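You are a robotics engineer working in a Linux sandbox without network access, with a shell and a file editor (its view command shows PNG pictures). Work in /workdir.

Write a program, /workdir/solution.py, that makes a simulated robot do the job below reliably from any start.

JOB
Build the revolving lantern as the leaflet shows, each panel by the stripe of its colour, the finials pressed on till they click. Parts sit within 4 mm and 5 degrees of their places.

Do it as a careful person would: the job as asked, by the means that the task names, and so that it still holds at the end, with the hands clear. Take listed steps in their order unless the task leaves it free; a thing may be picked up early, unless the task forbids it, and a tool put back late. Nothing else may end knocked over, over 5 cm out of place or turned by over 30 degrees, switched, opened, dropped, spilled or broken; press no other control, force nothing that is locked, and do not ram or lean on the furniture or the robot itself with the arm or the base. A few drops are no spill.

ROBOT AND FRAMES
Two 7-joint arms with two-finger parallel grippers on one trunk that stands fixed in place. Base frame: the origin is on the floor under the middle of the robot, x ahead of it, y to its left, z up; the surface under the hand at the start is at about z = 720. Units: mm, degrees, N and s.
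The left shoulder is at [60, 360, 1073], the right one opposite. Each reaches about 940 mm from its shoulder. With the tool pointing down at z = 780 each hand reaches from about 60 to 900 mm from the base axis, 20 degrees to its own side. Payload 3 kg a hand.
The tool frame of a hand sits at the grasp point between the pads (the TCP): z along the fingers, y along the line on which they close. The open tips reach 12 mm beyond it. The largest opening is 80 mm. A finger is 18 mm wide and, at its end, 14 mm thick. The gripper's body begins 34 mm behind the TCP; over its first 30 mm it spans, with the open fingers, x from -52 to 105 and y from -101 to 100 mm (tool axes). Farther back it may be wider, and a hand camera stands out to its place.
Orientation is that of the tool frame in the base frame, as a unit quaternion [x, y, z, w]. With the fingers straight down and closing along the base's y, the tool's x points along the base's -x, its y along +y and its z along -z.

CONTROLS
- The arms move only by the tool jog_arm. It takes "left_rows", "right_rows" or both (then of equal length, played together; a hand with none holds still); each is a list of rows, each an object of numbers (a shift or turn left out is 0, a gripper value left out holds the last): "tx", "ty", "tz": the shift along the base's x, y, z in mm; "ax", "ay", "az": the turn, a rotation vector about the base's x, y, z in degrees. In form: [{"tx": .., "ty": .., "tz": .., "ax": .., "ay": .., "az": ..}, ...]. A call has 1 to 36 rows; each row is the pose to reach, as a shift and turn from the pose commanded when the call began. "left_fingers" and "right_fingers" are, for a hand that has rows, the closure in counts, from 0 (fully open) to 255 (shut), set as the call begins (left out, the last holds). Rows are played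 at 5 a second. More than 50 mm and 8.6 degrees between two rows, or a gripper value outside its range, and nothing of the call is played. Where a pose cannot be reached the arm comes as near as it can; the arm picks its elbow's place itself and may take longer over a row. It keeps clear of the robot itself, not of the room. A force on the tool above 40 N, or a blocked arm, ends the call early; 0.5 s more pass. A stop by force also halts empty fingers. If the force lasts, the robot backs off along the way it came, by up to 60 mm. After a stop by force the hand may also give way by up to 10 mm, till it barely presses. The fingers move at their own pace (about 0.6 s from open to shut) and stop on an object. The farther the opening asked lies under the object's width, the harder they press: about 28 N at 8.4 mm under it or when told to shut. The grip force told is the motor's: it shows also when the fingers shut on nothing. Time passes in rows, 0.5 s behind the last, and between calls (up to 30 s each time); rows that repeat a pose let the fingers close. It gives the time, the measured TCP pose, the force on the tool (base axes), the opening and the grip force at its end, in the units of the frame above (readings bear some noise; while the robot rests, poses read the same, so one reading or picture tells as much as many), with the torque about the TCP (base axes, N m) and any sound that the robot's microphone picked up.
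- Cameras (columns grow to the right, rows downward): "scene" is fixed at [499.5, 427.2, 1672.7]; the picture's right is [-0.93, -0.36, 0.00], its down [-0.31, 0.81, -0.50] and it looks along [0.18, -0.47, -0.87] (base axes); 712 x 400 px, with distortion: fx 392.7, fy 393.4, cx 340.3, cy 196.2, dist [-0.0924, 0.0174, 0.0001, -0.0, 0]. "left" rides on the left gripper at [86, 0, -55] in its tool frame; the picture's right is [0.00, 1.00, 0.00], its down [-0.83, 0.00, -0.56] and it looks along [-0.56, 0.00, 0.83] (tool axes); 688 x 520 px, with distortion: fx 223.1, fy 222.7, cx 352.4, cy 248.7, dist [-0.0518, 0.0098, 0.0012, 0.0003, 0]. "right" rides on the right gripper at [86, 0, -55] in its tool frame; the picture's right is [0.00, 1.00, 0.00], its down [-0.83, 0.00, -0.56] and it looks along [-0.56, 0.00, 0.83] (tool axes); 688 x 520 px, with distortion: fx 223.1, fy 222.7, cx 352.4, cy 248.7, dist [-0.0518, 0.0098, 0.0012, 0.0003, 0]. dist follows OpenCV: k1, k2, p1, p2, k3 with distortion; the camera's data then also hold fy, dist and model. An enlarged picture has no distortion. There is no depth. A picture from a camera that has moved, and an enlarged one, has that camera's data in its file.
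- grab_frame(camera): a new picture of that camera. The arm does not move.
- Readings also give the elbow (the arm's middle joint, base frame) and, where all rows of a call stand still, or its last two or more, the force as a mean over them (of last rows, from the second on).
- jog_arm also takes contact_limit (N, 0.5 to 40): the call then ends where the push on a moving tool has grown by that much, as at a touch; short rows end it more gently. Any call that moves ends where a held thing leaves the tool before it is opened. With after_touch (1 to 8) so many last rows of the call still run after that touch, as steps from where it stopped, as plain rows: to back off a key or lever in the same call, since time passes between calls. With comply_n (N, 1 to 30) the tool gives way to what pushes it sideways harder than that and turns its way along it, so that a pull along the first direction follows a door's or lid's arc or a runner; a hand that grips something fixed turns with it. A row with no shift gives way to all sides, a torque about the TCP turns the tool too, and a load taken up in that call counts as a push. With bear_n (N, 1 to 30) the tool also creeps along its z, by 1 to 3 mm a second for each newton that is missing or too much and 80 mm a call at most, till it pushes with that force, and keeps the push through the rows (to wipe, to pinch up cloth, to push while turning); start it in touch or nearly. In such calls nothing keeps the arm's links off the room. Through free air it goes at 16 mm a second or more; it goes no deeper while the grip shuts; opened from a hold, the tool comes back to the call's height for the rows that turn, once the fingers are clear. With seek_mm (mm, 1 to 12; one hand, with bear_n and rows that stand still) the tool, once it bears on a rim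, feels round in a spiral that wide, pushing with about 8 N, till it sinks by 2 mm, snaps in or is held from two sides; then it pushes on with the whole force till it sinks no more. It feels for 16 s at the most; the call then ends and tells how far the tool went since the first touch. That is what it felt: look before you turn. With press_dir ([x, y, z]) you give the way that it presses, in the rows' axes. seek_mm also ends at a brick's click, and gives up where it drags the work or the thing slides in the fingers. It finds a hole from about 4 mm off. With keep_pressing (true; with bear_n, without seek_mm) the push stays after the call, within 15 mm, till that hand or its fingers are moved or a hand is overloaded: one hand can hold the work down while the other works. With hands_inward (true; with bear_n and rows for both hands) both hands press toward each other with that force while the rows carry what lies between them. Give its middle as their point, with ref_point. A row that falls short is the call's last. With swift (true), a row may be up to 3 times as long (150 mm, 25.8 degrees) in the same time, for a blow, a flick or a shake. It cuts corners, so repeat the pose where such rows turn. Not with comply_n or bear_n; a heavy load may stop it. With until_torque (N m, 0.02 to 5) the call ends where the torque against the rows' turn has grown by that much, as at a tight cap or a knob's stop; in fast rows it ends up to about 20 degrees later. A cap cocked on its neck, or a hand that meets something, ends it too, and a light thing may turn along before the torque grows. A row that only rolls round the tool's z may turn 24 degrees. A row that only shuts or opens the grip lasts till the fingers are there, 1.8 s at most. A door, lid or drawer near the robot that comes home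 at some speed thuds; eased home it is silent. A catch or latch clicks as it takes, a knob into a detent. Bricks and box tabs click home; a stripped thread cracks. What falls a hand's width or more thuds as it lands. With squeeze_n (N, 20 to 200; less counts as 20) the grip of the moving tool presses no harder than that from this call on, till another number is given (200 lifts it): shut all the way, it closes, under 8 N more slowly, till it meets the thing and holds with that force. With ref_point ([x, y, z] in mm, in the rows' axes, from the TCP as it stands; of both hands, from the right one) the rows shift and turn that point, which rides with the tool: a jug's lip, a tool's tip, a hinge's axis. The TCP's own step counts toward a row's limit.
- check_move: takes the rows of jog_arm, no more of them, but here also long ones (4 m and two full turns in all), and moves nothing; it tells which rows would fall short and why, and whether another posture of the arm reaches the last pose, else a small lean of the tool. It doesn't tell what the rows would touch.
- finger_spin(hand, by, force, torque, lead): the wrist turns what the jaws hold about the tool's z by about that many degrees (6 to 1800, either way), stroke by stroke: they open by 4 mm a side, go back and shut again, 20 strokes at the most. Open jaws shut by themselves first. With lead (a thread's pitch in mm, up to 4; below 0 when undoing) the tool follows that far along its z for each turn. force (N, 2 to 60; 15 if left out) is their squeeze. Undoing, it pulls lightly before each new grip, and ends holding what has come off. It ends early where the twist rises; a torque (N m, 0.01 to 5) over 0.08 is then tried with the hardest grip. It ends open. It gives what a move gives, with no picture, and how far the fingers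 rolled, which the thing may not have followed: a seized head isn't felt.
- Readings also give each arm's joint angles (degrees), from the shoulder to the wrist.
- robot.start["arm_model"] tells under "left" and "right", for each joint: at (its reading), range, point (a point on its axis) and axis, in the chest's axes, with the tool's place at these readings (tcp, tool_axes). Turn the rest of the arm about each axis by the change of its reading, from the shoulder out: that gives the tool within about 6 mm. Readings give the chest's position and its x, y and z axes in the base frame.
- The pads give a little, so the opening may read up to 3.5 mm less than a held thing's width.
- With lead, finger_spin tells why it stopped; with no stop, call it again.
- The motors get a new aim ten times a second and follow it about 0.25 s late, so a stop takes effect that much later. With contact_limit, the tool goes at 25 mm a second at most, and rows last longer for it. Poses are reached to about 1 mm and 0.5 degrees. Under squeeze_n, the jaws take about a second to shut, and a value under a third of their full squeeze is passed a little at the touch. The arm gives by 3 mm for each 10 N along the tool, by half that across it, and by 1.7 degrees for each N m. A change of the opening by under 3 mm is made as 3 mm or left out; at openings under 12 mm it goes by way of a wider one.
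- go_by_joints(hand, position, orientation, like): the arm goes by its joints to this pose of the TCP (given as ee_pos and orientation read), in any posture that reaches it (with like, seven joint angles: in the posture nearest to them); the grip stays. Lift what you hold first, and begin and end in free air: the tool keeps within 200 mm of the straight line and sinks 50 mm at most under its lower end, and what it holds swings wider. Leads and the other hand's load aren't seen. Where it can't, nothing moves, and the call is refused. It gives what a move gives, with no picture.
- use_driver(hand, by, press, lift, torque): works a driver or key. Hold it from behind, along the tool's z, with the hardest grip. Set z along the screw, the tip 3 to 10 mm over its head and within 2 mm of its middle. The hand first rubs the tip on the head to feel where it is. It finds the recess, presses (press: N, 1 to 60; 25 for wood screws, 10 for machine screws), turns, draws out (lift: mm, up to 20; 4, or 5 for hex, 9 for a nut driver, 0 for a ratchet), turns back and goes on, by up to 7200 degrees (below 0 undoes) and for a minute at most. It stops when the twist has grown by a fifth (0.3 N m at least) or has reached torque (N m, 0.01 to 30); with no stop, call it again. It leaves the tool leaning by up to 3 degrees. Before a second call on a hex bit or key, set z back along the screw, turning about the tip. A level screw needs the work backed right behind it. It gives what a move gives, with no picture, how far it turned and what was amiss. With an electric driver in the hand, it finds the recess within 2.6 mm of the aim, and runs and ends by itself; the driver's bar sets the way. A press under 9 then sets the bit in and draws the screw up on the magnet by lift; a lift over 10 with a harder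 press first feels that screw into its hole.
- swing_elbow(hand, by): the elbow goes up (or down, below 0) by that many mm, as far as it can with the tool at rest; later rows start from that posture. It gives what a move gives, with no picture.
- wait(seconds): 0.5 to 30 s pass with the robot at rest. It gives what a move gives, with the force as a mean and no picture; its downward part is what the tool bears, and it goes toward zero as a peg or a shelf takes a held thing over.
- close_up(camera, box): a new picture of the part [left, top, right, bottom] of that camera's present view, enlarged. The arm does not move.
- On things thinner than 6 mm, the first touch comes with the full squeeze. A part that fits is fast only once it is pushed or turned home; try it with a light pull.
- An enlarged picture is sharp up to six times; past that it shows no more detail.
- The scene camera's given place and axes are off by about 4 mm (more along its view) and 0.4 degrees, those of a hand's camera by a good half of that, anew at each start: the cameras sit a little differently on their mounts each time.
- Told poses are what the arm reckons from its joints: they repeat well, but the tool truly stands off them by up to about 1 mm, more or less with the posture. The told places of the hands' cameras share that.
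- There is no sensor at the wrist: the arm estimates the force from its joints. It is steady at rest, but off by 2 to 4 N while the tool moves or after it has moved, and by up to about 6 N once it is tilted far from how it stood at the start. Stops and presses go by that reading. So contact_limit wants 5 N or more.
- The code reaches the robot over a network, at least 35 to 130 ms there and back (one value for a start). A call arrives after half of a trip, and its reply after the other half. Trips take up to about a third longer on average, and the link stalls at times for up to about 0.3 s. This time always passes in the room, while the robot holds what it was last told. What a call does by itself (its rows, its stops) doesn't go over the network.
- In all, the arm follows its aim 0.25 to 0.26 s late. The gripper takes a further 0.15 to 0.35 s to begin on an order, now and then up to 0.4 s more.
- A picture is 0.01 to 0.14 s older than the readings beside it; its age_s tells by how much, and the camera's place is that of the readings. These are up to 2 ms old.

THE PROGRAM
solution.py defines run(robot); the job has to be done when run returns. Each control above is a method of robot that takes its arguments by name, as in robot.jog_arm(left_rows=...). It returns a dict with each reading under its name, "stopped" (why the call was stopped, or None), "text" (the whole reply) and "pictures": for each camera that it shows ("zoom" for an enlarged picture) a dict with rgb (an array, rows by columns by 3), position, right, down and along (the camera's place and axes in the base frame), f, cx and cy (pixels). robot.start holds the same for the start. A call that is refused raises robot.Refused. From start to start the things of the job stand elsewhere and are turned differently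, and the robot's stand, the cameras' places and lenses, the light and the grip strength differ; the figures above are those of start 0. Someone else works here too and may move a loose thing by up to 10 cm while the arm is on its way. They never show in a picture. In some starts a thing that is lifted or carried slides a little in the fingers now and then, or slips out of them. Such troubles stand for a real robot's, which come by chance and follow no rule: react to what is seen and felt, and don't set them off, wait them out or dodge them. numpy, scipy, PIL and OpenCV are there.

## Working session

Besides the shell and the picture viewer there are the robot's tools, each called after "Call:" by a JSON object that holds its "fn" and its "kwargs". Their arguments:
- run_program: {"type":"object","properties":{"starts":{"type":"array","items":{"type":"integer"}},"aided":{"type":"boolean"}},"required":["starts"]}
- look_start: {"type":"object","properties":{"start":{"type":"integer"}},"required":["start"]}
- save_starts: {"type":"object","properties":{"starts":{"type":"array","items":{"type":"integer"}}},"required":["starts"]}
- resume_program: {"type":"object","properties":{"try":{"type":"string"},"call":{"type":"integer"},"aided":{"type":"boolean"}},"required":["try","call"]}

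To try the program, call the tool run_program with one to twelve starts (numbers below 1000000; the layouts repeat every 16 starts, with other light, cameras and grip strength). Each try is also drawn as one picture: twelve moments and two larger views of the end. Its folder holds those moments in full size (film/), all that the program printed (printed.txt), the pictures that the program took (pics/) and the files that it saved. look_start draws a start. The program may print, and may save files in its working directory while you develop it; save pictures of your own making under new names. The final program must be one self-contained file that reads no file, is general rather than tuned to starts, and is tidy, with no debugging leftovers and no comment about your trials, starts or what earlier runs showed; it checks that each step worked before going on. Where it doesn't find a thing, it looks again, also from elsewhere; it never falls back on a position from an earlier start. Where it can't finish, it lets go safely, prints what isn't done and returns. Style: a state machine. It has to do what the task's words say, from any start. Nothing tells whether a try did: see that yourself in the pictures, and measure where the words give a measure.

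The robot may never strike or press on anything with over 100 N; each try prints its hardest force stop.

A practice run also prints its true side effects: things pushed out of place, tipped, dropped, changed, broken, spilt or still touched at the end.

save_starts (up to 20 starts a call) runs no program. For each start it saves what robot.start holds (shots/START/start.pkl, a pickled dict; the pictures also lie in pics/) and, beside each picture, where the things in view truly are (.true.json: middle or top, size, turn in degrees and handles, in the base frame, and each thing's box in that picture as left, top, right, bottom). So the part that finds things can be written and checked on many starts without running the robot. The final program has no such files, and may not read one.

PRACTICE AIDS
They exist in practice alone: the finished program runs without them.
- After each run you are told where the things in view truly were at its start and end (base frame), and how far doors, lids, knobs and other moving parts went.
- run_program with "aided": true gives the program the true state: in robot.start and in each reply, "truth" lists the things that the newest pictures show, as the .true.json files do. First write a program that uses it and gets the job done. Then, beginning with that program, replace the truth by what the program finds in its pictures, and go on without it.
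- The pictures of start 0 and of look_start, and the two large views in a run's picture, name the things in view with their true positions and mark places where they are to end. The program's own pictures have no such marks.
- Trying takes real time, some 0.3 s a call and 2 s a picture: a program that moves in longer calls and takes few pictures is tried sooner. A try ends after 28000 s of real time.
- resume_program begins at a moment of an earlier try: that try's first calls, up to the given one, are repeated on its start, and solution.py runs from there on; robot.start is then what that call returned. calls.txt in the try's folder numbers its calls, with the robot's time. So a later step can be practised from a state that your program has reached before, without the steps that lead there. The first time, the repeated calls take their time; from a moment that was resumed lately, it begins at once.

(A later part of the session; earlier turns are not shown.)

```bash
cd /workdir && cat src/i_job.py
```

```text
# ----------------------------------------------------------------------------------------------
# The job as a state machine. Each state is a method that gives the next state.
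# ----------------------------------------------------------------------------------------------
MOST_TROUBLES = 12         # in a row, with nothing achieved between them
MOST_FETCHES = 90
ENTRY_TRIES = 5
WELL_PLAY = 15.0           # from a finger in the middle of a well to its wall
PUSHER = pose((-91.8, 0, 25), tool_rotation(0, 30))     # the tool with its tips at the base's side


class Job(Builder):
    def __init__(self, robot):
        super().__init__(robot)
        self.task = None               # the plan that is being carried out
        self.seat = None               # where it leads; None if the thing is only put aside
        self.lookers = []
        self.origin = None             # where the base stood at first
        self.site = None               # where the lantern is built
        self.left_alone = set()        # things that were to be put aside, but can't be
        self.trouble = None
        self.mishap = None             # where something has gone wrong, till that has been looked over
        self.troubles = self.tries = self.fetches = 0

    def run(self):
        state = self.survey
        state = getattr(self, 'first', state)  #dev
        while state:
            self.note("state", name=state.__name__)  #dev
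            try:
                state = state()
            except Trouble as trouble:
                print(f"Trouble: {trouble}.")
                self.trouble, self.troubles = trouble, self.troubles + trouble.weight
                state = self.recover if self.troubles <= MOST_TROUBLES else self.finish

    def survey(self):
        self.take_stock()
        self.origin = self.base.pose
        self.site = self.best_site()
        return self.choose

    def best_site(self):
        """Where the base has to stand for the panels to be in reach: as near its place as may be."""
        sites = []
        for drag in DRAGS:
            site = shifted(self.origin, (-drag, 0, 0))
            frame = [Thing(seat.kind, site @ seat.local) for seat in self.seats if seat.step in (4, 5)]
            self.things += frame
            plans = [self.cheapest([(panel, seat) for panel in self.every(seat.kind)], site)[0]
                     for seat in self.seats if seat.kind in PANELS]
            del self.things[-len(frame):]
            worst = max(plan.cost if plan else np.inf for plan in plans)
            self.note("site", drag=drag, worst=worst)  #dev
            sites.append((worst + 0.05 * drag + 2.0 * (drag > 0) + 3.0 * (drag > 45), -drag, site))
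            if worst < 7:
                break
        return min(sites, key=lambda entry: entry[:2])[2]

    def cheapest(self, pairs, base):
        """The cheapest plan for any pair of a thing and a seat, and that seat."""
        best, chosen = None, None
        for thing, seat in pairs:
            plan = self.plan(thing, self.seat_places(seat, base), best.cost - 0.5 if best else np.inf)
            if plan:
                best, chosen = plan, seat
        return best, chosen

    def footprint(self):
        """The room that the lantern takes, from where the base stands to where it is to stand."""
        block = box((-80, 80), (-80, 80), (0, 185))
        return [block.moved(frame) for frame in (self.base.pose, self.site, self.origin)]

    def plan_aside(self, thing, upright):
        """Plans to put a thing where there is room around it, and tells whether that can be done."""
        spots = self.free_spots(thing, self.footprint(), upright)
        self.task = spots and self.plan(thing, spots)
        return bool(self.task)

    def asides(self, thing, keep_off=()):
        """The places with room for a thing, standing if it can stand by itself, or else lying."""
        can_lie = thing.kind in (POST, SPINDLE, FINIAL) or (thing.kind not in STANDS and tilt_of(thing.pose) > 10)
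        return filter(None, (self.free_spots(thing, self.footprint() + list(keep_off), upright)
                             for upright in [True] * (thing.kind not in STANDS) + [False] * can_lie))

    def plan_shift(self, thing, keep_off=()):
        """Plans to put a thing aside in any way that suits its kind."""
        self.task = next(filter(None, (self.plan(thing, spots) for spots in self.asides(thing, keep_off))), None)
        return bool(self.task)

    def plan_leaning(self, panel, frees):
        """Plans to lean a panel on another, in a place for which frees holds."""
        uprights = [other for kind in PANELS for other in self.loose(kind)
                    if other is not panel and not other.support]
        uprights.sort(key=lambda other: (round(other.pose[0, 3] / 30), distance(other.pose, panel.pose)))
        for support in uprights:
            for frame in list(self.leaning_places(panel, support)):
                self.task = self.plan(panel, Places(frame @ panel.kind.symmetries))
                before, panel.pose = panel.pose, frame
                freed = self.task and frees(support)
                panel.pose = before
                if freed:
                    self.task.support = support
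                    return True
        return False

    def neighbours(self, part, place):
        """The loose things that may bar a hand's way with a part, the nearest first."""
        palms = np.array([part.middle(), apply(place, part.kind.middle)]) + 45 * UP
        supports, rated = [thing.support for thing in self.things], []
        for thing in (thing for kind in KIT for thing in self.loose(kind)):
            gap = min(solid.gap(palms).min() for solid in thing.solids())
            in_reach = least_gap(part.skin(), thing.solids()) < 30 or (thing.kind.top[2] > 30 and gap < 140)
            if in_reach and thing not in supports + [part] and thing.kind is not CROWN:
                rated.append((gap + 60 * is_racked(thing), thing))
        return [thing for _, thing in sorted(rated, key=lambda pair: pair[0])[:4]]

    def plan_clearing(self, part, places):
        """Plans to take away a neighbour that bars the way by which a part could go to the places."""
        near = self.neighbours(part, places.frames[0])
        around = [cylinder(60, (-40, 150)).moved(pose(part.middle()))]
        if not near or not self.plan(part, places, without=near):
            return False
        for group in (group for count in (1, 2, 3) for group in itertools.combinations(near, count)):
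            for thing in group if self.plan(part, places, without=group) else ():
                rest = [other for other in group if other is not thing]
                if self.plan_shift(thing, around) or (thing.kind in PANELS and self.plan_leaning(
                        thing, lambda support: support not in rest and self.plan(part, places, without=rest))):
                    return True
        return False

    def plan_nudge(self, thing):
        """Plans to push a thing to where there is more room."""
        ways = self.nudges(thing, self.footprint())[:16] if thing.kind not in PANELS else []
        self.task = next(filter(None, (self.nudge_plan(thing, way) for way in ways)), None)
        return bool(self.task)

    def plan_tidying(self, to_drag):
        """Plans to stand a finial up, or to take a thing from where it would be hard to get later."""
        finials = sorted(self.loose(FINIAL), key=lambda thing: tilt_of(thing.pose))
        others = self.loose(TEA_LIGHT) + self.loose(CAROUSEL) if to_drag else []
        in_the_way = [thing for thing in finials + others if thing not in self.left_alone
                      and least_gap(thing.skin(), self.footprint()) < (39 if thing in finials else 8)]
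        for thing in finials + others:
            lies = thing in finials and tilt_of(thing.pose) > 20 and thing not in self.left_alone
            if (lies or thing in in_the_way) and self.plan_aside(thing, True):
                return True
            if lies and thing not in in_the_way:
                self.left_alone.add(thing)
        if any(thing in finials and self.plan_aside(thing, False) for thing in in_the_way):
            return True
        for thing in in_the_way:
            if self.troubles < MOST_TROUBLES / 2 and (
                    any(self.plan_clearing(thing, spots) for spots in self.asides(thing)) or self.plan_nudge(thing)):
                self.troubles += 1
                return True
            self.left_alone.add(thing)
        return False

    def choose(self):
        """Decides what is to be moved next, and how."""
        empty = [seat for seat in self.seats if not seat.thing]
        self.task, self.seat, self.tries = None, None, 0
        if any(thing.in_doubt for thing in self.things):
            return self.look_again
        if self.mishap is not None:
            return self.look_around
        if not empty or self.fetches > MOST_FETCHES:
            return self.push_back
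        to_drag = len(empty) == len(self.seats) and distance(self.base.pose, self.site) > 8
        if self.plan_tidying(to_drag):
            return self.approach
        if to_drag:
            self.task = self.plan(self.base, Places(self.site @ self.base.kind.symmetries[:1]))
            if self.task:
                return self.approach
        supports = [thing.support for thing in self.things]
        for seat in [seat for seat in empty if seat.step == empty[0].step]:
            parts = [thing for thing in self.loose(seat.kind) if thing not in supports]
            self.task, self.seat = self.cheapest([(thing, seat) for thing in parts], self.base.pose)
            if self.task:
                return self.approach
        return self.unblock

    def unblock(self):
        """Makes room when no hand can bring the next part to its place as things stand."""
        seat = next(seat for seat in self.seats if not seat.thing)
        parts, places = self.loose(seat.kind), self.seat_places(seat, self.base.pose)
        strays = [part for part in parts if not part.is_aside and not is_racked(part)]
        self.troubles += 1
        if self.troubles <= MOST_TROUBLES and (
                any(self.plan_shift(part) for part in strays)
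                or any(self.plan_clearing(part, places) for part in parts)
                or any(self.plan_clearing(part, spots) for part in strays for spots in self.asides(part))
                or any(self.plan_shift(part) for part in parts if part not in strays)
                or any(self.plan_nudge(part) for part in parts if not is_racked(part))):
            self.failures.append(self.task.place.tool)
            return self.approach
        self.task, parts[-1].in_doubt = None, True
        raise Stuck(f"no {seat.kind.name} can be brought to its place")

    def look_again(self):
        """Finds the things whose places are in doubt."""
        if self.base.in_doubt:
            self.find_lantern()
            if len(self.lantern()) == 1 and distance(self.base.pose, self.site) > DRAGS[-1]:
                self.origin = self.base.pose
                self.site = self.best_site()
        for thing in [thing for thing in self.things if thing.in_doubt]:
            before = thing.middle()
            self.seek(thing)
            if np.linalg.norm(thing.middle() - before) > 8:
                thing.is_aside = False
                self.left_alone.discard(thing)
        return self.choose

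    def look_around(self):
        """Looks whether the loose things around a mishap are still where they were."""
        centre, self.mishap = np.r_[self.mishap[:2], BOARD_TOP], None
        hand = min(self.hands, key=lambda hand: np.linalg.norm(hand.arm.shoulder - centre))
        near = [thing for kind in KIT for thing in self.loose(kind)
                if np.linalg.norm(thing.middle() - centre) < 260]
        middles = np.array([centre] + [thing.middle() for thing in near])
        halves = [middles[(middles[:, 1] - middles[:, 1].mean()) * side >= 0] for side in (1, -1)]
        views = self.tour([(hand, [middles] + halves, azimuth, 65, 340) for azimuth in (170, 10)])
        for thing in near:
            believed, best = thing.pose, self.best_views(thing, views, 2)
            quality = self.measure(thing, best, (2, 2, 0.7, 1, 1, 3), (5.0,)) if best else 1.0
            self.note("around", thing, q=quality, n=len(best))  #dev
            thing.pose, thing.in_doubt = believed, quality < GOOD_FIT
        return self.choose

    def approach(self):
        """Brings the hand over the thing and makes sure that the thing is still there."""
        hand, thing, pick = self.task.hand, self.task.thing, self.task.pick
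        self.note("task", thing, plan=self.task)  #dev
        self.fetches += 1
        self.travel(hand, pick.above, pick.posture, pick.opening)
        thing.in_doubt = not self.confirm(thing, hand)
        tool = thing.kind.twin(thing.pose, pick.frame) @ self.task.grip.tool
        if thing.in_doubt or distance(tool, pick.tool) > 3.5 or angle_between(tool, pick.tool) > 4:
            thing.views = []
            return self.choose
        pick.tool = tool
        return self.nudge if self.task.is_nudge else self.drag if thing is self.base else self.grasp

    def grasp(self):
        task = self.task
        self.grip(task.hand, task.thing, task.grip, task.pick.tool)
        if not self.rise(task.hand, task.pick.rise):
            self.let_go(task.hand, task.pick.opening)
            raise Trouble(f"a {task.thing.kind.name} doesn't come free")
        return self.carry

    def nudge(self):
        """Pushes a thing out of a narrow place, with the fingers shut."""
        hand, thing, tool = self.task.hand, self.task.thing, self.task.pick.tool
        self.glide(hand, [shifted(tool, 14 * UP), tool], step=8.0, opening=0.0, contact_limit=TOUCH)
        if distance(hand.pose, tool) > GIVE:
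            raise Trouble(f"the fingers met something on the way to a {thing.kind.name}")
        way = (self.task.place.tool - tool)[:3, 3] * (1, 1, 0)
        reply = self.glide(hand, [shifted(hand.aim, way)], step=4.0, contact_limit=TOUCH + 2)
        self.note("push", off=hand.pose[:3, 3] - tool[:3, 3], way=way, reply=reply)  #dev
        thing.pose = shifted(thing.pose, (hand.pose - tool)[:3, 3] * (0.8, 0.8, 0))
        thing.in_doubt, self.mishap = True, thing.middle()
        self.left_alone.discard(thing)
        self.glide(hand, [shifted(hand.aim, 2 * UP - 5 * unit(way))], rest=0)
        self.rise(hand, PICK_RISE, UP)
        return self.choose

    def drag(self):
        """Draws the base to the site, with a finger in each of its wells."""
        hand, tool = self.task.hand, self.task.pick.tool
        self.glide(hand, [shifted(tool, 12 * UP)], step=8.0, rest=0, contact_limit=TOUCH)
        self.glide(hand, [shifted(tool, -2 * UP)], step=2.0, contact_limit=TOUCH)
        if hand.pose[2, 3] > tool[2, 3] + GIVE:
            raise Trouble("the fingers don't go into the wells")
        way = (self.site - self.base.pose)[:3, 3] * (1, 1, 0)
        self.base.in_doubt = True
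        reply = self.glide(hand, [shifted(hand.pose, way + WELL_PLAY * unit(way) - UP)], step=3.0, contact_limit=25)
        self.note("push", off=hand.pose[:3, 3] - tool[:3, 3], way=way, reply=reply)  #dev
        self.base.pose = shifted(self.base.pose, way)
        for thing in (thing for kind in KIT for thing in self.loose(kind)):
            thing.in_doubt |= least_gap(thing.skin(), self.base.solids()) < 3
        self.glide(hand, [shifted(hand.aim, 1.5 * UP - 4 * unit(way))], rest=0)
        self.rise(hand, PICK_RISE)
        return self.choose

    def carry(self):
        hand, place = self.task.hand, self.task.place
        self.travel(hand, place.above, place.posture)
        if not self.seat:
            return self.set_down
        entry = self.seat.entry(self.base.pose)
        points = apply(entry, self.seat.kind.skin[::1 + len(self.seat.kind.skin) // 24] * (1, 1, 0.3) + 3 * UP)
        self.lookers = self.post_watcher(hand, points, place.tool)
        return self.line_up

    def set_down(self):
        """Puts a thing aside and sees how it has come to stand."""
        hand, thing, place = self.task.hand, self.task.thing, self.task.place
        self.glide(hand, [shifted(place.tool, 10 * UP)], step=10.0, rest=0, contact_limit=TOUCH)
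        self.glide(hand, [place.tool], step=2.5, contact_limit=TOUCH)
        self.let_go(hand, place.opening)
        thing.support, thing.is_aside = self.task.support, True
        self.left_alone.discard(thing)
        if thing.support:
            thing.pose, thing.in_doubt, thing.support.in_doubt = place.frame, True, True
            return self.choose
        if tilt_of(thing.pose) < 30 and thing.kind not in STANDS:
            thing.pose = flat_pose(*thing.pose[:2, 3], BOARD_TOP, yaw_of(thing.pose))
        view = self.picture(hand, thing.skin(), 30)
        quality = self.measure(thing, [view], (4, 4, 0.3, 0.3, 0.3, 15), (8.0, 4.0))
        self.note("aside", thing, views=[view], q=quality, off=thing.pose[:3, 3] - place.frame[:3, 3])  #dev
        thing.views, thing.in_doubt = [view], quality < GOOD_FIT
        return self.choose

    def sight(self):
        """Measures the held part; if it has slid far, the way to its seat has to be planned anew."""
        hand, before = self.task.hand, self.task.hand.hold
        if self.gauge(hand.load, self.seat, self.lookers, hand) < GOOD_FIT - 0.15:
            hand.hold = before
            raise Trouble(f"the {self.seat.kind.name} isn't in the hand as it should be")
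        if angle_between(self.seat.kind.twin(before, hand.hold), hand.hold) > 7:
            raise Trouble(f"the {self.seat.kind.name} has turned in the fingers")

    def line_up(self):
        """Steers the part, by what the cameras see, to just over its seat."""
        hand, thing = self.task.hand, self.task.thing
        for height in (6.5, 3.5):
            self.sight()
            entry = self.seat.entry(self.base.pose)
            over = thing.pose[2, 3] - entry[2, 3]
            if over > height + 8 or angle_between(thing.kind.twin(entry, thing.pose), thing.pose) > 2:
                self.steer(hand, shifted(entry, max(over - 1.5, height + 4) * UP), step=5.0)
            self.steer(hand, shifted(entry, height * UP), step=5.0, contact_limit=TOUCH)
        for height in (2.3, 1.1):
            self.slide(hand, entry[:3, 3] + height * UP)
        self.note("lined", off=thing.pose[:3, 3] - entry[:3, 3], turn=turn_vector(thing.kind.twin(entry, thing.pose)[:3, :3] @ thing.pose[:3, :3].T))  #dev
        return self.enter

    def enter(self):
        """Lowers the part a little way into its seat, and backs out if it doesn't go in."""
        hand, thing = self.task.hand, self.task.thing
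        entry, sink = self.seat.entry(self.base.pose), min(5.0, self.seat.depth - 1.5)
        self.heard = ""
        reply = self.slide(hand, entry[:3, 3] - sink * UP, step=1.3, contact_limit=TOUCH)
        self.sight()
        depth = self.depth_in(thing, self.seat)
        self.note("enter", depth=depth, reply=reply)  #dev
        if depth > sink - 2.6:
            return self.press if thing.kind is FINIAL else self.lower
        self.rise(hand, 11.0, UP)
        self.tries += 1
        if self.tries >= ENTRY_TRIES:
            raise Trouble(f"a {thing.kind.name} doesn't go into its seat")
        return self.line_up

    def lower(self):
        """Lowers the part to the bottom of its seat; where it sticks, it is eased and set right."""
        hand, thing = self.task.hand, self.task.thing
        way_in = self.task.place.rise - self.seat.hover - 0.2
        for force in (TOUCH, TOUCH + 3, TOUCH + 6):
            bottom = self.seat.entry(self.base.pose)[:3, 3] - way_in * UP
            if thing.pose[2, 3] > bottom[2] + 10:
                self.slide(hand, bottom + 6 * UP, step=4.0, rest=0, contact_limit=force + 2)
            if thing.pose[2, 3] < bottom[2] + 12:
                self.slide(hand, bottom, step=1.5, contact_limit=force)
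            self.note("lower", left=thing.pose[:3, 3] - bottom)  #dev
            if thing.pose[2, 3] < bottom[2] + max(GIVE, self.seat.depth / 12):
                return self.release
            self.rise(hand, 2.0, UP)
            self.sight()
            entry = self.seat.entry(self.base.pose)
            self.steer(hand, shifted(entry, (thing.pose[2, 3] - entry[2, 3]) * UP), contact_limit=force)
        raise Trouble(f"a {thing.kind.name} sticks in its seat")

    def press(self):
        """Presses a finial home. If it doesn't click, the finger tips bear on it from above."""
        hand, thing = self.task.hand, self.task.thing
        rest = self.seat.depth - self.depth_in(thing, self.seat)
        clicked = self.push_down(hand, rest + PRESS_TRAVEL - 1) or self.push_down(hand, PRESS_TRAVEL + 4)
        self.note("press", clicked=clicked, depth=self.depth_in(thing, self.seat))  #dev
        self.let_go(hand, self.task.place.opening)
        thing.pose = shifted(self.seat.entry(self.base.pose), -self.seat.depth * UP)
        if not clicked:
            tips = pose(apply(thing.pose, FINIAL.top), hand.aim[:3, :3]) @ pose(-FINGER_TIP * UP)
            self.glide(hand, [shifted(tips, 25 * UP), shifted(tips, 8 * UP)], opening=4.0, contact_limit=TOUCH)
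            clicked = self.push_down(hand, 8 + PRESS_TRAVEL + 3)
            self.rise(hand, PICK_RISE, UP)
        if not clicked:
            print("A finial was pressed hard, but no click was heard.")
            return self.inspect
        self.seat.thing, self.troubles = thing, 0
        return self.choose

    def release(self):
        self.let_go(self.task.hand, self.task.place.opening)
        return self.inspect

    def inspect(self):
        """Makes sure that the part sits in its place, by a second look if the first leaves doubt."""
        thing, seat, hand = self.task.thing, self.seat, self.task.hand
        released = thing.pose
        for last_look in (False, True):
            thing.pose = released
            quality = self.gauge(thing, seat, self.lookers)
            off, turned = self.misfit(seat, thing)
            self.note("inspect", thing, off=off, turned=turned, at=(inverse(self.base.pose) @ thing.pose)[:3, 3])  #dev
            if quality > GOOD_FIT - 0.1 and off < PLACE_SHIFT and turned < PLACE_TURN:
                seat.thing, self.troubles = thing, 0
                return self.choose
            if not last_look:
                self.face(hand, thing.skin()[::8], heading(hand.pose[:3, 0]) + 45, 40, 220,
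                          period=90, alone=False)
        thing.sunk, thing.in_doubt = self.depth_in(thing, seat) + seat.hover, quality < GOOD_FIT - 0.1
        self.task = None
        raise Trouble(f"a {thing.kind.name} doesn't sit in its place")

    def get_clear(self):
        """Lifts the working hand out of where it was working."""
        hand, task = self.task.hand, self.task
        if hand.load and not hand.holds():
            self.set_fingers(hand, task.place.opening)
            hand.load = None
        near = [stance.above[2, 3] for stance in (task.pick, task.place)
                if np.linalg.norm((stance.above - hand.pose)[:2, 3]) < 25]
        self.rise(hand, max([10.0] + [height - hand.pose[2, 3] for height in near]), UP)

    def recover(self):
        """Gets clear after a trouble, and goes on with what is in the hand or looks again."""
        if self.site is None:
            return self.survey
        if not self.task:
            return self.choose
        hand, self.tries = self.task.hand, 0
        self.failures.append((self.task.place if hand.load else self.task.pick).tool)
        self.get_clear()
        if not isinstance(self.trouble, NoWay):
            self.mishap = hand.pose[:3, 3]
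        if isinstance(self.trouble, LanternMoved):
            self.find_lantern()
        if not hand.load:
            self.task.thing.in_doubt = not isinstance(self.trouble, NoWay)
            return self.choose
        places = (self.seat_places(self.seat, self.base.pose) if self.seat
                  else Places(self.task.place.frame @ hand.load.kind.symmetries))
        plan = self.replan(self.task, places)
        if not plan or self.troubles % 3 == 0:
            back = self.replan(self.task, self.way_back())
            plan, self.seat = (back, None) if back else (plan, self.seat)
        if not plan:
            raise Trouble(f"there is no place for the {hand.load.kind.name} in the hand")
        self.task = plan
        return self.carry

    def way_back(self):
        """The place that the thing in the hand was taken from."""
        return Places(self.task.pick.tool @ self.task.hand.hold, rises=self.task.pick.rise)

    def push_back(self):
        """Pushes the lantern, by the near side of its base, to where the base stood at first."""
        self.task, forward = None, self.origin[:3, 0]
        hand = self.left if self.base.pose[1, 3] > 0 else self.right
        tool = pose(self.base.pose[:3, 3], self.origin[:3, :3]) @ PUSHER
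        for short in (4.0, 0.0, 0.0):
            way = (self.origin - self.base.pose)[:3, 3] * (1, 1, 0)
            self.note("push", way=way, yaw=yaw_of(self.base.pose) - yaw_of(self.origin))  #dev
            ahead = way @ forward
            if ahead < 1.5:
                break
            self.travel(hand, shifted(tool, -25 * forward), opening=FULL_OPENING)
            self.glide(hand, [shifted(tool, -2 * forward)], step=6.0, rest=0, contact_limit=25)
            aside = np.clip(way - ahead * forward, -0.4 * ahead, 0.4 * ahead)
            self.glide(hand, [shifted(tool, (ahead - min(short, ahead / 2)) * forward + aside)],
                       step=3.0, contact_limit=25)
            for thing in self.lantern():
                thing.pose = shifted(thing.pose, (hand.aim - tool)[:3, 3] * (1, 1, 0))
            tool = hand.aim
            self.glide(hand, [shifted(tool, -25 * forward)])
            self.find_lantern()
        return self.finish

    def finish(self):
        """Puts back what is still held, takes the hands away and tells what isn't done."""
        for hand in sorted(self.hands, key=lambda hand: hand.load is None):
            try:
                if hand.load:
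                    self.get_clear()
                plan = hand.load and self.replan(self.task, self.way_back())
                if plan:
                    self.travel(hand, plan.place.above, plan.place.posture)
                if hand.load:
                    self.glide(hand, [shifted(hand.aim, -300 * UP)], step=4.0, contact_limit=TOUCH)
                    self.let_go(hand, self.task.place.opening)
                self.withdraw(hand)
            except Trouble as trouble:
                print(f"Trouble: {trouble}.")
        missing = [seat.kind.name for seat in self.seats if not seat.thing]
        print("Not in place: " + ", ".join(missing) + "." if missing else "The lantern is built.")


def run(robot):
    Job(robot).run()
```

```bash
cd /workdir && cat src/e_motion.py
```

```text
# ----------------------------------------------------------------------------------------------
# The robot among the things: clearance, routes, moves and pictures.
# ----------------------------------------------------------------------------------------------
FULL_OPENING = 80.0
ROUTE_CLEARANCE = 16.0
ROW_SHIFT, ROW_TURN, MOST_ROWS = 45.0, 7.8, 36
SAFE_HEIGHTS = (0, 860, 900, 940, 980, 1020, 1060, 1100, 1160)
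ARM_MARGIN = 35.0          # by which the robot keeps its arms farther apart than their shapes need
CROWDED = "other arm"      # in a reply that tells why a row falls short


class Trouble(Exception):
    """A step didn't work as meant."""
    weight = 1


class NoWay(Trouble):
    """A hand can't get to where it is wanted."""


class Slipped(Trouble):
    """A thing has left the fingers."""


class Lost(Trouble):
    """A thing isn't to be found."""
    weight = 3


class Stuck(Trouble):
    """No hand can bring a part to its place."""
    weight = 3


class LanternMoved(Trouble):
    """The base isn't where it was believed to be."""


class Hand:
    """An arm with its gripper and its camera."""

    def __init__(self, start, name):
        self.name, self.arm = name, Kinematics(start, name)
        self.load = None               # the thing that it holds
        self.hold = None               # that thing's pose in the tool frame
        self.grip_width = 0.0          # the opening when it took that thing
        self.aim = None                # the pose commanded, which rows count from
        self.read(start)
        self.lens = start["pictures"][name]
        self.mount = inverse(self.pose) @ camera_pose(self.lens)
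        self.mount_error, self.board_colour = np.eye(4), BOARD_COLOUR
        self.home = pose((420, self.arm.side * 470, 1120), TOOL_DOWN)

    def read(self, reply):
        rotation = Rotation.from_quat(reply[self.name + "_orientation"]).as_matrix()
        self.settle(pose(reply[self.name + "_ee_pos"], rotation))
        self.joints = np.array(reply[self.name + "_joint angles"], float)
        self.opening = float(reply[self.name + "_gripper_width"])
        if self.aim is None or reply["stopped"]:
            self.aim = self.pose

    def aimed_at(self, target):
        """Notes a command; the arm always rests within its dead band of the pose commanded."""
        off = max(distance(self.pose, target) / 0.9, angle_between(self.pose, target) / 0.6)
        self.aim = target if off <= 1 else between(self.pose, target, 0 if off > 3 else 1 / off)

    def settle(self, tool):
        self.pose = tool
        if self.load:
            self.load.pose = tool @ self.hold

    def holds(self):
        """Whether the fingers are still as far apart as when they took their load."""
        return self.opening > self.grip_width - min(4.0, 0.6 * self.grip_width)

    def gripper(self, tool):
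        return [solid.moved(tool) for solid in PALM[:3] + finger_solids(self.opening)]

    def solids(self, tool=None, joints=None, margin=0.0):
        """The hand and the arm with a margin, as they stand or at another pose."""
        tool, joints = (self.pose, self.joints) if tool is None else (tool, joints)
        middles, radii = self.arm.balls(joints)
        return self.gripper(tool) + [solid.moved(tool) for solid in PALM[3:] + [CAMERA_BODY]] + [
            Solid(pose(middle), (radius, radius, 0.8 * radius), True)
            for middle, radius in zip(middles[0], radii + margin)]


def paced(poses, steps):
    """Poses one row apart along a path, no farther than the step that each stretch allows."""
    times = [0.0]
    for a, b, step in zip(poses, poses[1:], steps):
        shift, spin = distance(a, b), angle_between(a, b)
        times.append(times[-1] + max((shift + 1.5 * spin) / step, shift / ROW_SHIFT,
                                     spin / ROW_TURN, 1e-6))
    places = np.interp(np.linspace(0, times[-1], math.ceil(times[-1]) + 1)[1:],
                       times, np.arange(len(poses)))
    stretches = np.minimum(places.astype(int), len(poses) - 2)
    return [between(poses[i], poses[i + 1], place - i) for i, place in zip(stretches, places)]


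def row_to(target, start):
    spin = turn_vector(target[:3, :3] @ start[:3, :3].T)
    values = np.r_[target[:3, 3] - start[:3, 3], spin].round(3).tolist()
    return dict(zip(("tx", "ty", "tz", "ax", "ay", "az"), values))


def counts(opening):
    return int(round(255 * (1 - np.clip(opening / FULL_OPENING, 0, 1))))


class Cell:
    """The robot and the things that it knows of."""

    def __init__(self, robot):
        self.robot = robot
        self.left, self.right = self.hands = [Hand(robot.start, name) for name in ("left", "right")]
        self.things = []
        self.unexplored = []           # solids around what hasn't been looked at yet
        self.heard = ""

    def call(self, control, **arguments):
        try:
            reply = getattr(self.robot, control)(**arguments)
        except self.robot.Refused as refusal:
            raise Trouble(f"{control} was refused: {refusal}") from refusal
        self.heard += str(reply.get("heard") or "")
        for hand in self.hands:
            if hand.name + "_ee_pos" in reply:
                hand.read(reply)
        return reply

    def other(self, hand):
        return self.right if hand is self.left else self.left

    def solids(self, *without):
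        return [TABLE] + [solid for thing in self.things if thing not in without
                          for solid in thing.solids()]

    def play(self, hand, poses, opening=None, **options):
        """Leads the tool through poses, one to a row, and gives the last call's reply."""
        if opening is not None:
            options[hand.name + "_fingers"] = counts(opening)
        while True:
            near = itertools.takewhile(lambda target: angle_between(target, hand.aim) < 170, poses[:MOST_ROWS])
            rows = [row_to(target, hand.aim) for target in near]
            reply = self.call("jog_arm", **{hand.name + "_rows": rows}, **options)
            reached, poses = poses[len(rows) - 1], poses[len(rows):]
            if not reply["stopped"]:
                hand.aimed_at(reached)
            if hand.load and opening is None and not hand.holds():
                raise Slipped(f"a {hand.load.kind.name} has slipped out of the fingers")
            if CROWDED in reply["text"] and distance(hand.pose, reached) > 2:
                raise NoWay("the arms are in each other's way")
            if reply["stopped"] or not poses or distance(hand.pose, reached) > 4:
                return reply

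    def glide(self, hand, waypoints, step=15.0, rest=1, **options):
        """Moves straight from waypoint to waypoint."""
        poses = [row for a, b in zip([hand.aim] + waypoints, waypoints)
                 for row in paced([a, b], [step])]
        return self.play(hand, poses + poses[-1:] * rest, **options)

    def clearances(self, hand, joints, opening, solids):
        """The room around the hand, its load and its arm, at each posture of a path."""
        skin = [PALM_SKIN[::2], finger_skin(opening)[::2], finger_skin(hand.opening)[1::2]]
        skin = np.vstack(skin + ([apply(hand.hold, hand.load.kind.skin)] if hand.load else []))
        middles, radii = hand.arm.balls(joints)
        for tool, balls in zip(hand.arm.forward(joints)[0], middles):
            yield min(least_gap(apply(tool, skin), solids), least_gap(balls, solids, radii))

    def exits(self, hand, tool, joints, height, aside, opening, solids):
        """Clear ways from a pose, first aside and then up to a height, as postures and their room."""
        rise, first = max(0.0, height - tool[2, 3]), shifted(tool, aside)
        for back in (0.0, 0.5) if rise else (0.0,):
            top = hand.arm.within_reach(shifted(first, rise * (UP - back * tool[:3, 2] * (1, 1, 0))))
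            path = hand.arm.follow(joints, [first] * any(aside) + ([top] if rise else []))
            if path is not None:
                room = list(self.clearances(hand, path, opening, solids))
                if min(room) > min(room[0], 8.0) - 2:
                    yield path, room

    def route(self, hand, target, posture, opening, solids):
        """The rows of a clear way to the target in that posture, or None."""
        lowest, afar = min(hand.pose[2, 3], target[2, 3]), distance(hand.pose, target) > 70
        heights = [height for height in SAFE_HEIGHTS
                   if height > lowest or (height == 0 and (lowest >= SAFE_HEIGHTS[1] or not afar))]
        outward, ways_in = np.array((0, hand.arm.side, 0)), {}
        asides = 0 * outward, 130 * outward, -110 * hand.pose[:3, 2], 130 * outward - (130, 0, 0)
        for aside, height in itertools.product(asides, heights):
            if height not in ways_in:
                ways_in[height] = list(self.exits(hand, target, posture, height, asides[0], opening, solids))
            for (up, first), (down, last) in itertools.product(
                    self.exits(hand, hand.pose, hand.joints, height, aside, opening, solids), ways_in[height]):
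                count = math.ceil(np.abs(down[-1] - up[-1]) @ (8, 8, 6, 6, 2, 3, 1.5) / 30) + 1
                joints = np.vstack([up, np.linspace(up[-1], down[-1], count + 1)[1:-1], down[::-1]])
                tools = [hand.aim, *hand.arm.forward(joints)[0][1:-1], target]
                done = np.cumsum([0] + [distance(a, b) + angle_between(a, b)
                                        for a, b in zip(tools, tools[1:])])
                needed = np.minimum(first[0] + 0.15 * done, last[0] + 0.15 * (done[-1] - done))
                across, room = slice(len(up), -len(down)), list(first)
                for gap, need in zip(self.clearances(hand, joints[across], opening, solids), needed[across]):
                    if gap < min(need, ROUTE_CLEARANCE) - 2:
                        break
                    room.append(gap)
                else:
                    room = np.maximum(room + last[::-1], 0.0)
                    return paced(tools, 12 + 1.2 * np.minimum(room[:-1], room[1:]))
        return None

    def travel(self, hand, target, posture=None, opening=None, alone=True):
        """Goes to the target by a clear way, if need be by way of home. Alone: the other goes home."""
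        other = self.other(hand)
        if alone:
            self.withdraw(other)
        width = hand.opening if opening is None else opening
        for _ in range(4):
            postures = hand.arm.postures(target, hand.joints) if posture is None else [posture]
            if not postures:
                break
            goal = min(postures, key=lambda joints: np.abs(joints - hand.joints).sum())
            apart = next(self.clearances(hand, hand.joints[None], width, other.solids()))
            solids = self.solids(hand.load) + self.unexplored
            solids += other.solids(margin=np.clip(apart - 10, 0, ARM_MARGIN))
            rows = self.route(hand, target, goal, width, solids)
            if rows:
                reply = self.play(hand, rows + rows[-1:], opening)
                if reply["stopped"]:
                    raise Trouble(f"the {hand.name} hand was stopped: {reply['stopped']}")
                self.raise_elbow(hand, goal)
                if distance(hand.pose, target) < 3 and angle_between(hand.pose, target) < 2:
                    return
            elif alone and target is not hand.home and distance(hand.pose, hand.home) > 10:
                self.travel(hand, hand.home)
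            else:
                break
        raise NoWay(f"the {hand.name} hand finds no way to {target[:3, 3].round()}")

    def raise_elbow(self, hand, posture):
        """Brings the elbow back up if the arm has let it sink below that of the posture meant."""
        meant, found = hand.arm.forward([posture, hand.joints])[1][:, 3, 2]
        if meant - found > 20:
            self.call("swing_elbow", hand=hand.name, by=float(meant - found))
            self.note("elbow", by=float(meant - found), left=float(meant - hand.arm.forward(hand.joints)[1][0, 3, 2]))  #dev

    def withdraw(self, hand):
        """Takes a hand home; if the other one bars the way, that one goes home first."""
        if distance(hand.pose, hand.home) < 10:
            return
        try:
            self.travel(hand, hand.home, alone=False)
        except NoWay:
            for one in (self.other(hand), hand):
                self.travel(one, one.home, alone=False)

    def has_room(self, hand, target):
        """Whether the robot would let a hand go straight to a pose past the other arm."""
        rows = [row_to(between(hand.aim, target, share), hand.aim) for share in (0.2, 0.6, 1.0)]
        return CROWDED not in self.call("check_move", **{hand.name + "_rows": rows})["text"]

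    def picture(self, hand, points, margin=10.0):
        """An enlarged picture from a hand's camera that shows the points and a margin around."""
        lens, local = hand.lens, apply(inverse(hand.pose @ hand.mount), np.atleast_2d(points))
        depth = np.maximum(local[:, 2], 10.0)
        flat = np.clip(local[:, :2] / depth[:, None], -1.8, 1.8)
        square = (flat ** 2).sum(1, keepdims=True)
        flat *= 1 + lens["dist"][0] * square + lens["dist"][1] * square ** 2
        pixels = flat * lens["f"] + (lens["cx"], lens["cy"])
        size = np.array(lens["rgb"].shape[1::-1], float)
        border = (margin * lens["f"] / depth)[:, None]
        low, high = np.clip((pixels - border).min(0), 0, size), np.clip((pixels + border).max(0), 0, size)
        span = size * max(((high - low) / size).max(), 1 / 6)
        corner = np.clip((low + high - span) / 2, 0, size - span)
        reply = self.call("close_up", camera=hand.name,
                          box=np.r_[corner, corner + span].round().astype(int).tolist())
        blockers = hand.gripper(hand.pose) + self.other(hand).solids()
        return View(reply["pictures"]["zoom"], hand, blockers)

    def viewpoints(self, hand, points, azimuth, elevation, reach, spin=None, period=360.0,
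                   keep_off=(), hidden_by=None):
        """Tool poses and postures from which the camera sees the points, the best first.

        It is wanted at that azimuth (within the period), elevation and reach from them."""
        points = np.atleast_2d(points)
        target = points.mean(0)
        outward = heading(target - hand.arm.shoulder)
        turns = np.array([tool_rotation(outward + swing, lean, roll)
                          for swing in (-50, -25, 0, 25, 50) for lean in (0, 20, 40, 60)
                          for roll in ((-90, 0, 90, 180) if spin is None else (spin,))])
        eyes = [target + turn((0, 0, around)) @ turn((0, -up, 0)) @ (far, 0, 0)
                for around in azimuth + np.arange(0, 360, 22.5)
                for up in (elevation - 15, elevation, elevation + 15)
                for far in (0.8 * reach, reach, 1.25 * reach, 1.6 * reach)]
        tools = np.tile(np.eye(4), (len(eyes), len(turns), 1, 1))
        tools[..., :3, :3] = turns
        tools[..., :3, 3] = np.array(eyes)[:, None] - turns @ hand.mount[:3, 3]
        tools = np.vstack([hand.aim[None], tools.reshape(-1, 4, 4)])
        cameras = tools @ hand.mount
        ways = cameras[:, :3, 3] - target
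        local = (points - cameras[:, None, :3, 3]) @ cameras[:, :3, :3]
        aside, under = np.degrees(np.arctan2(local[..., :2].transpose(2, 0, 1), local[..., 2]))
        framing = ((aside / 45) ** 6 + ((under + 15) / 32) ** 6).mean(1)
        far = np.linalg.norm(ways, axis=1)
        around = wrapped(np.degrees(np.arctan2(ways[:, 1], ways[:, 0])) - azimuth, period)
        up = np.degrees(np.arcsin(ways[:, 2] / far))
        cost = ((around * np.cos(np.radians(elevation)) / 22) ** 2 + ((up - elevation) / 18) ** 2
                + (np.log(far / reach) / 0.3) ** 2 + framing
                + angles_from(hand.pose[:3, :3], tools) / 150 + 1.5)
        cost[0] += -1.5 if spin is None else np.inf
        cost[(hand.arm.slack(tools) < 5) | (framing > 12)] = np.inf
        solids = self.solids(hand.load) + self.unexplored + list(keep_off)
        hidden_by = self.solids(hand.load) if hidden_by is None else hidden_by
        waiting = [(cost[i], False, i) for i in np.argsort(cost)[:500] if np.isfinite(cost[i])]
        while waiting:
            total, rated, i = heapq.heappop(waiting)
            if not rated:
                blocked = hidden(cameras[i][:3, 3], points, hidden_by + hand.gripper(tools[i]), -0.6)
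                heapq.heappush(waiting, (total + 12 * blocked.mean(), True, i))
            elif least_gap(apply(tools[i], PALM_SKIN[::3]), solids) >= 20:
                for posture in hand.arm.postures(tools[i], hand.joints) if i else [hand.joints]:
                    if next(self.clearances(hand, posture[None], hand.opening, solids)) > 20:
                        yield tools[i], posture
                        break

    def face(self, hand, points, *wishes, alone=True, suits=lambda: True, **more):
        """Brings a hand's camera to a good view of the points that suits; tells whether it could."""
        for tool, posture in itertools.islice(self.viewpoints(hand, points, *wishes, **more), 8):
            try:
                if distance(tool, hand.aim) > 0:
                    self.travel(hand, tool, posture, alone=alone)
            except NoWay:
                continue
            if suits():
                return True
        return False
```

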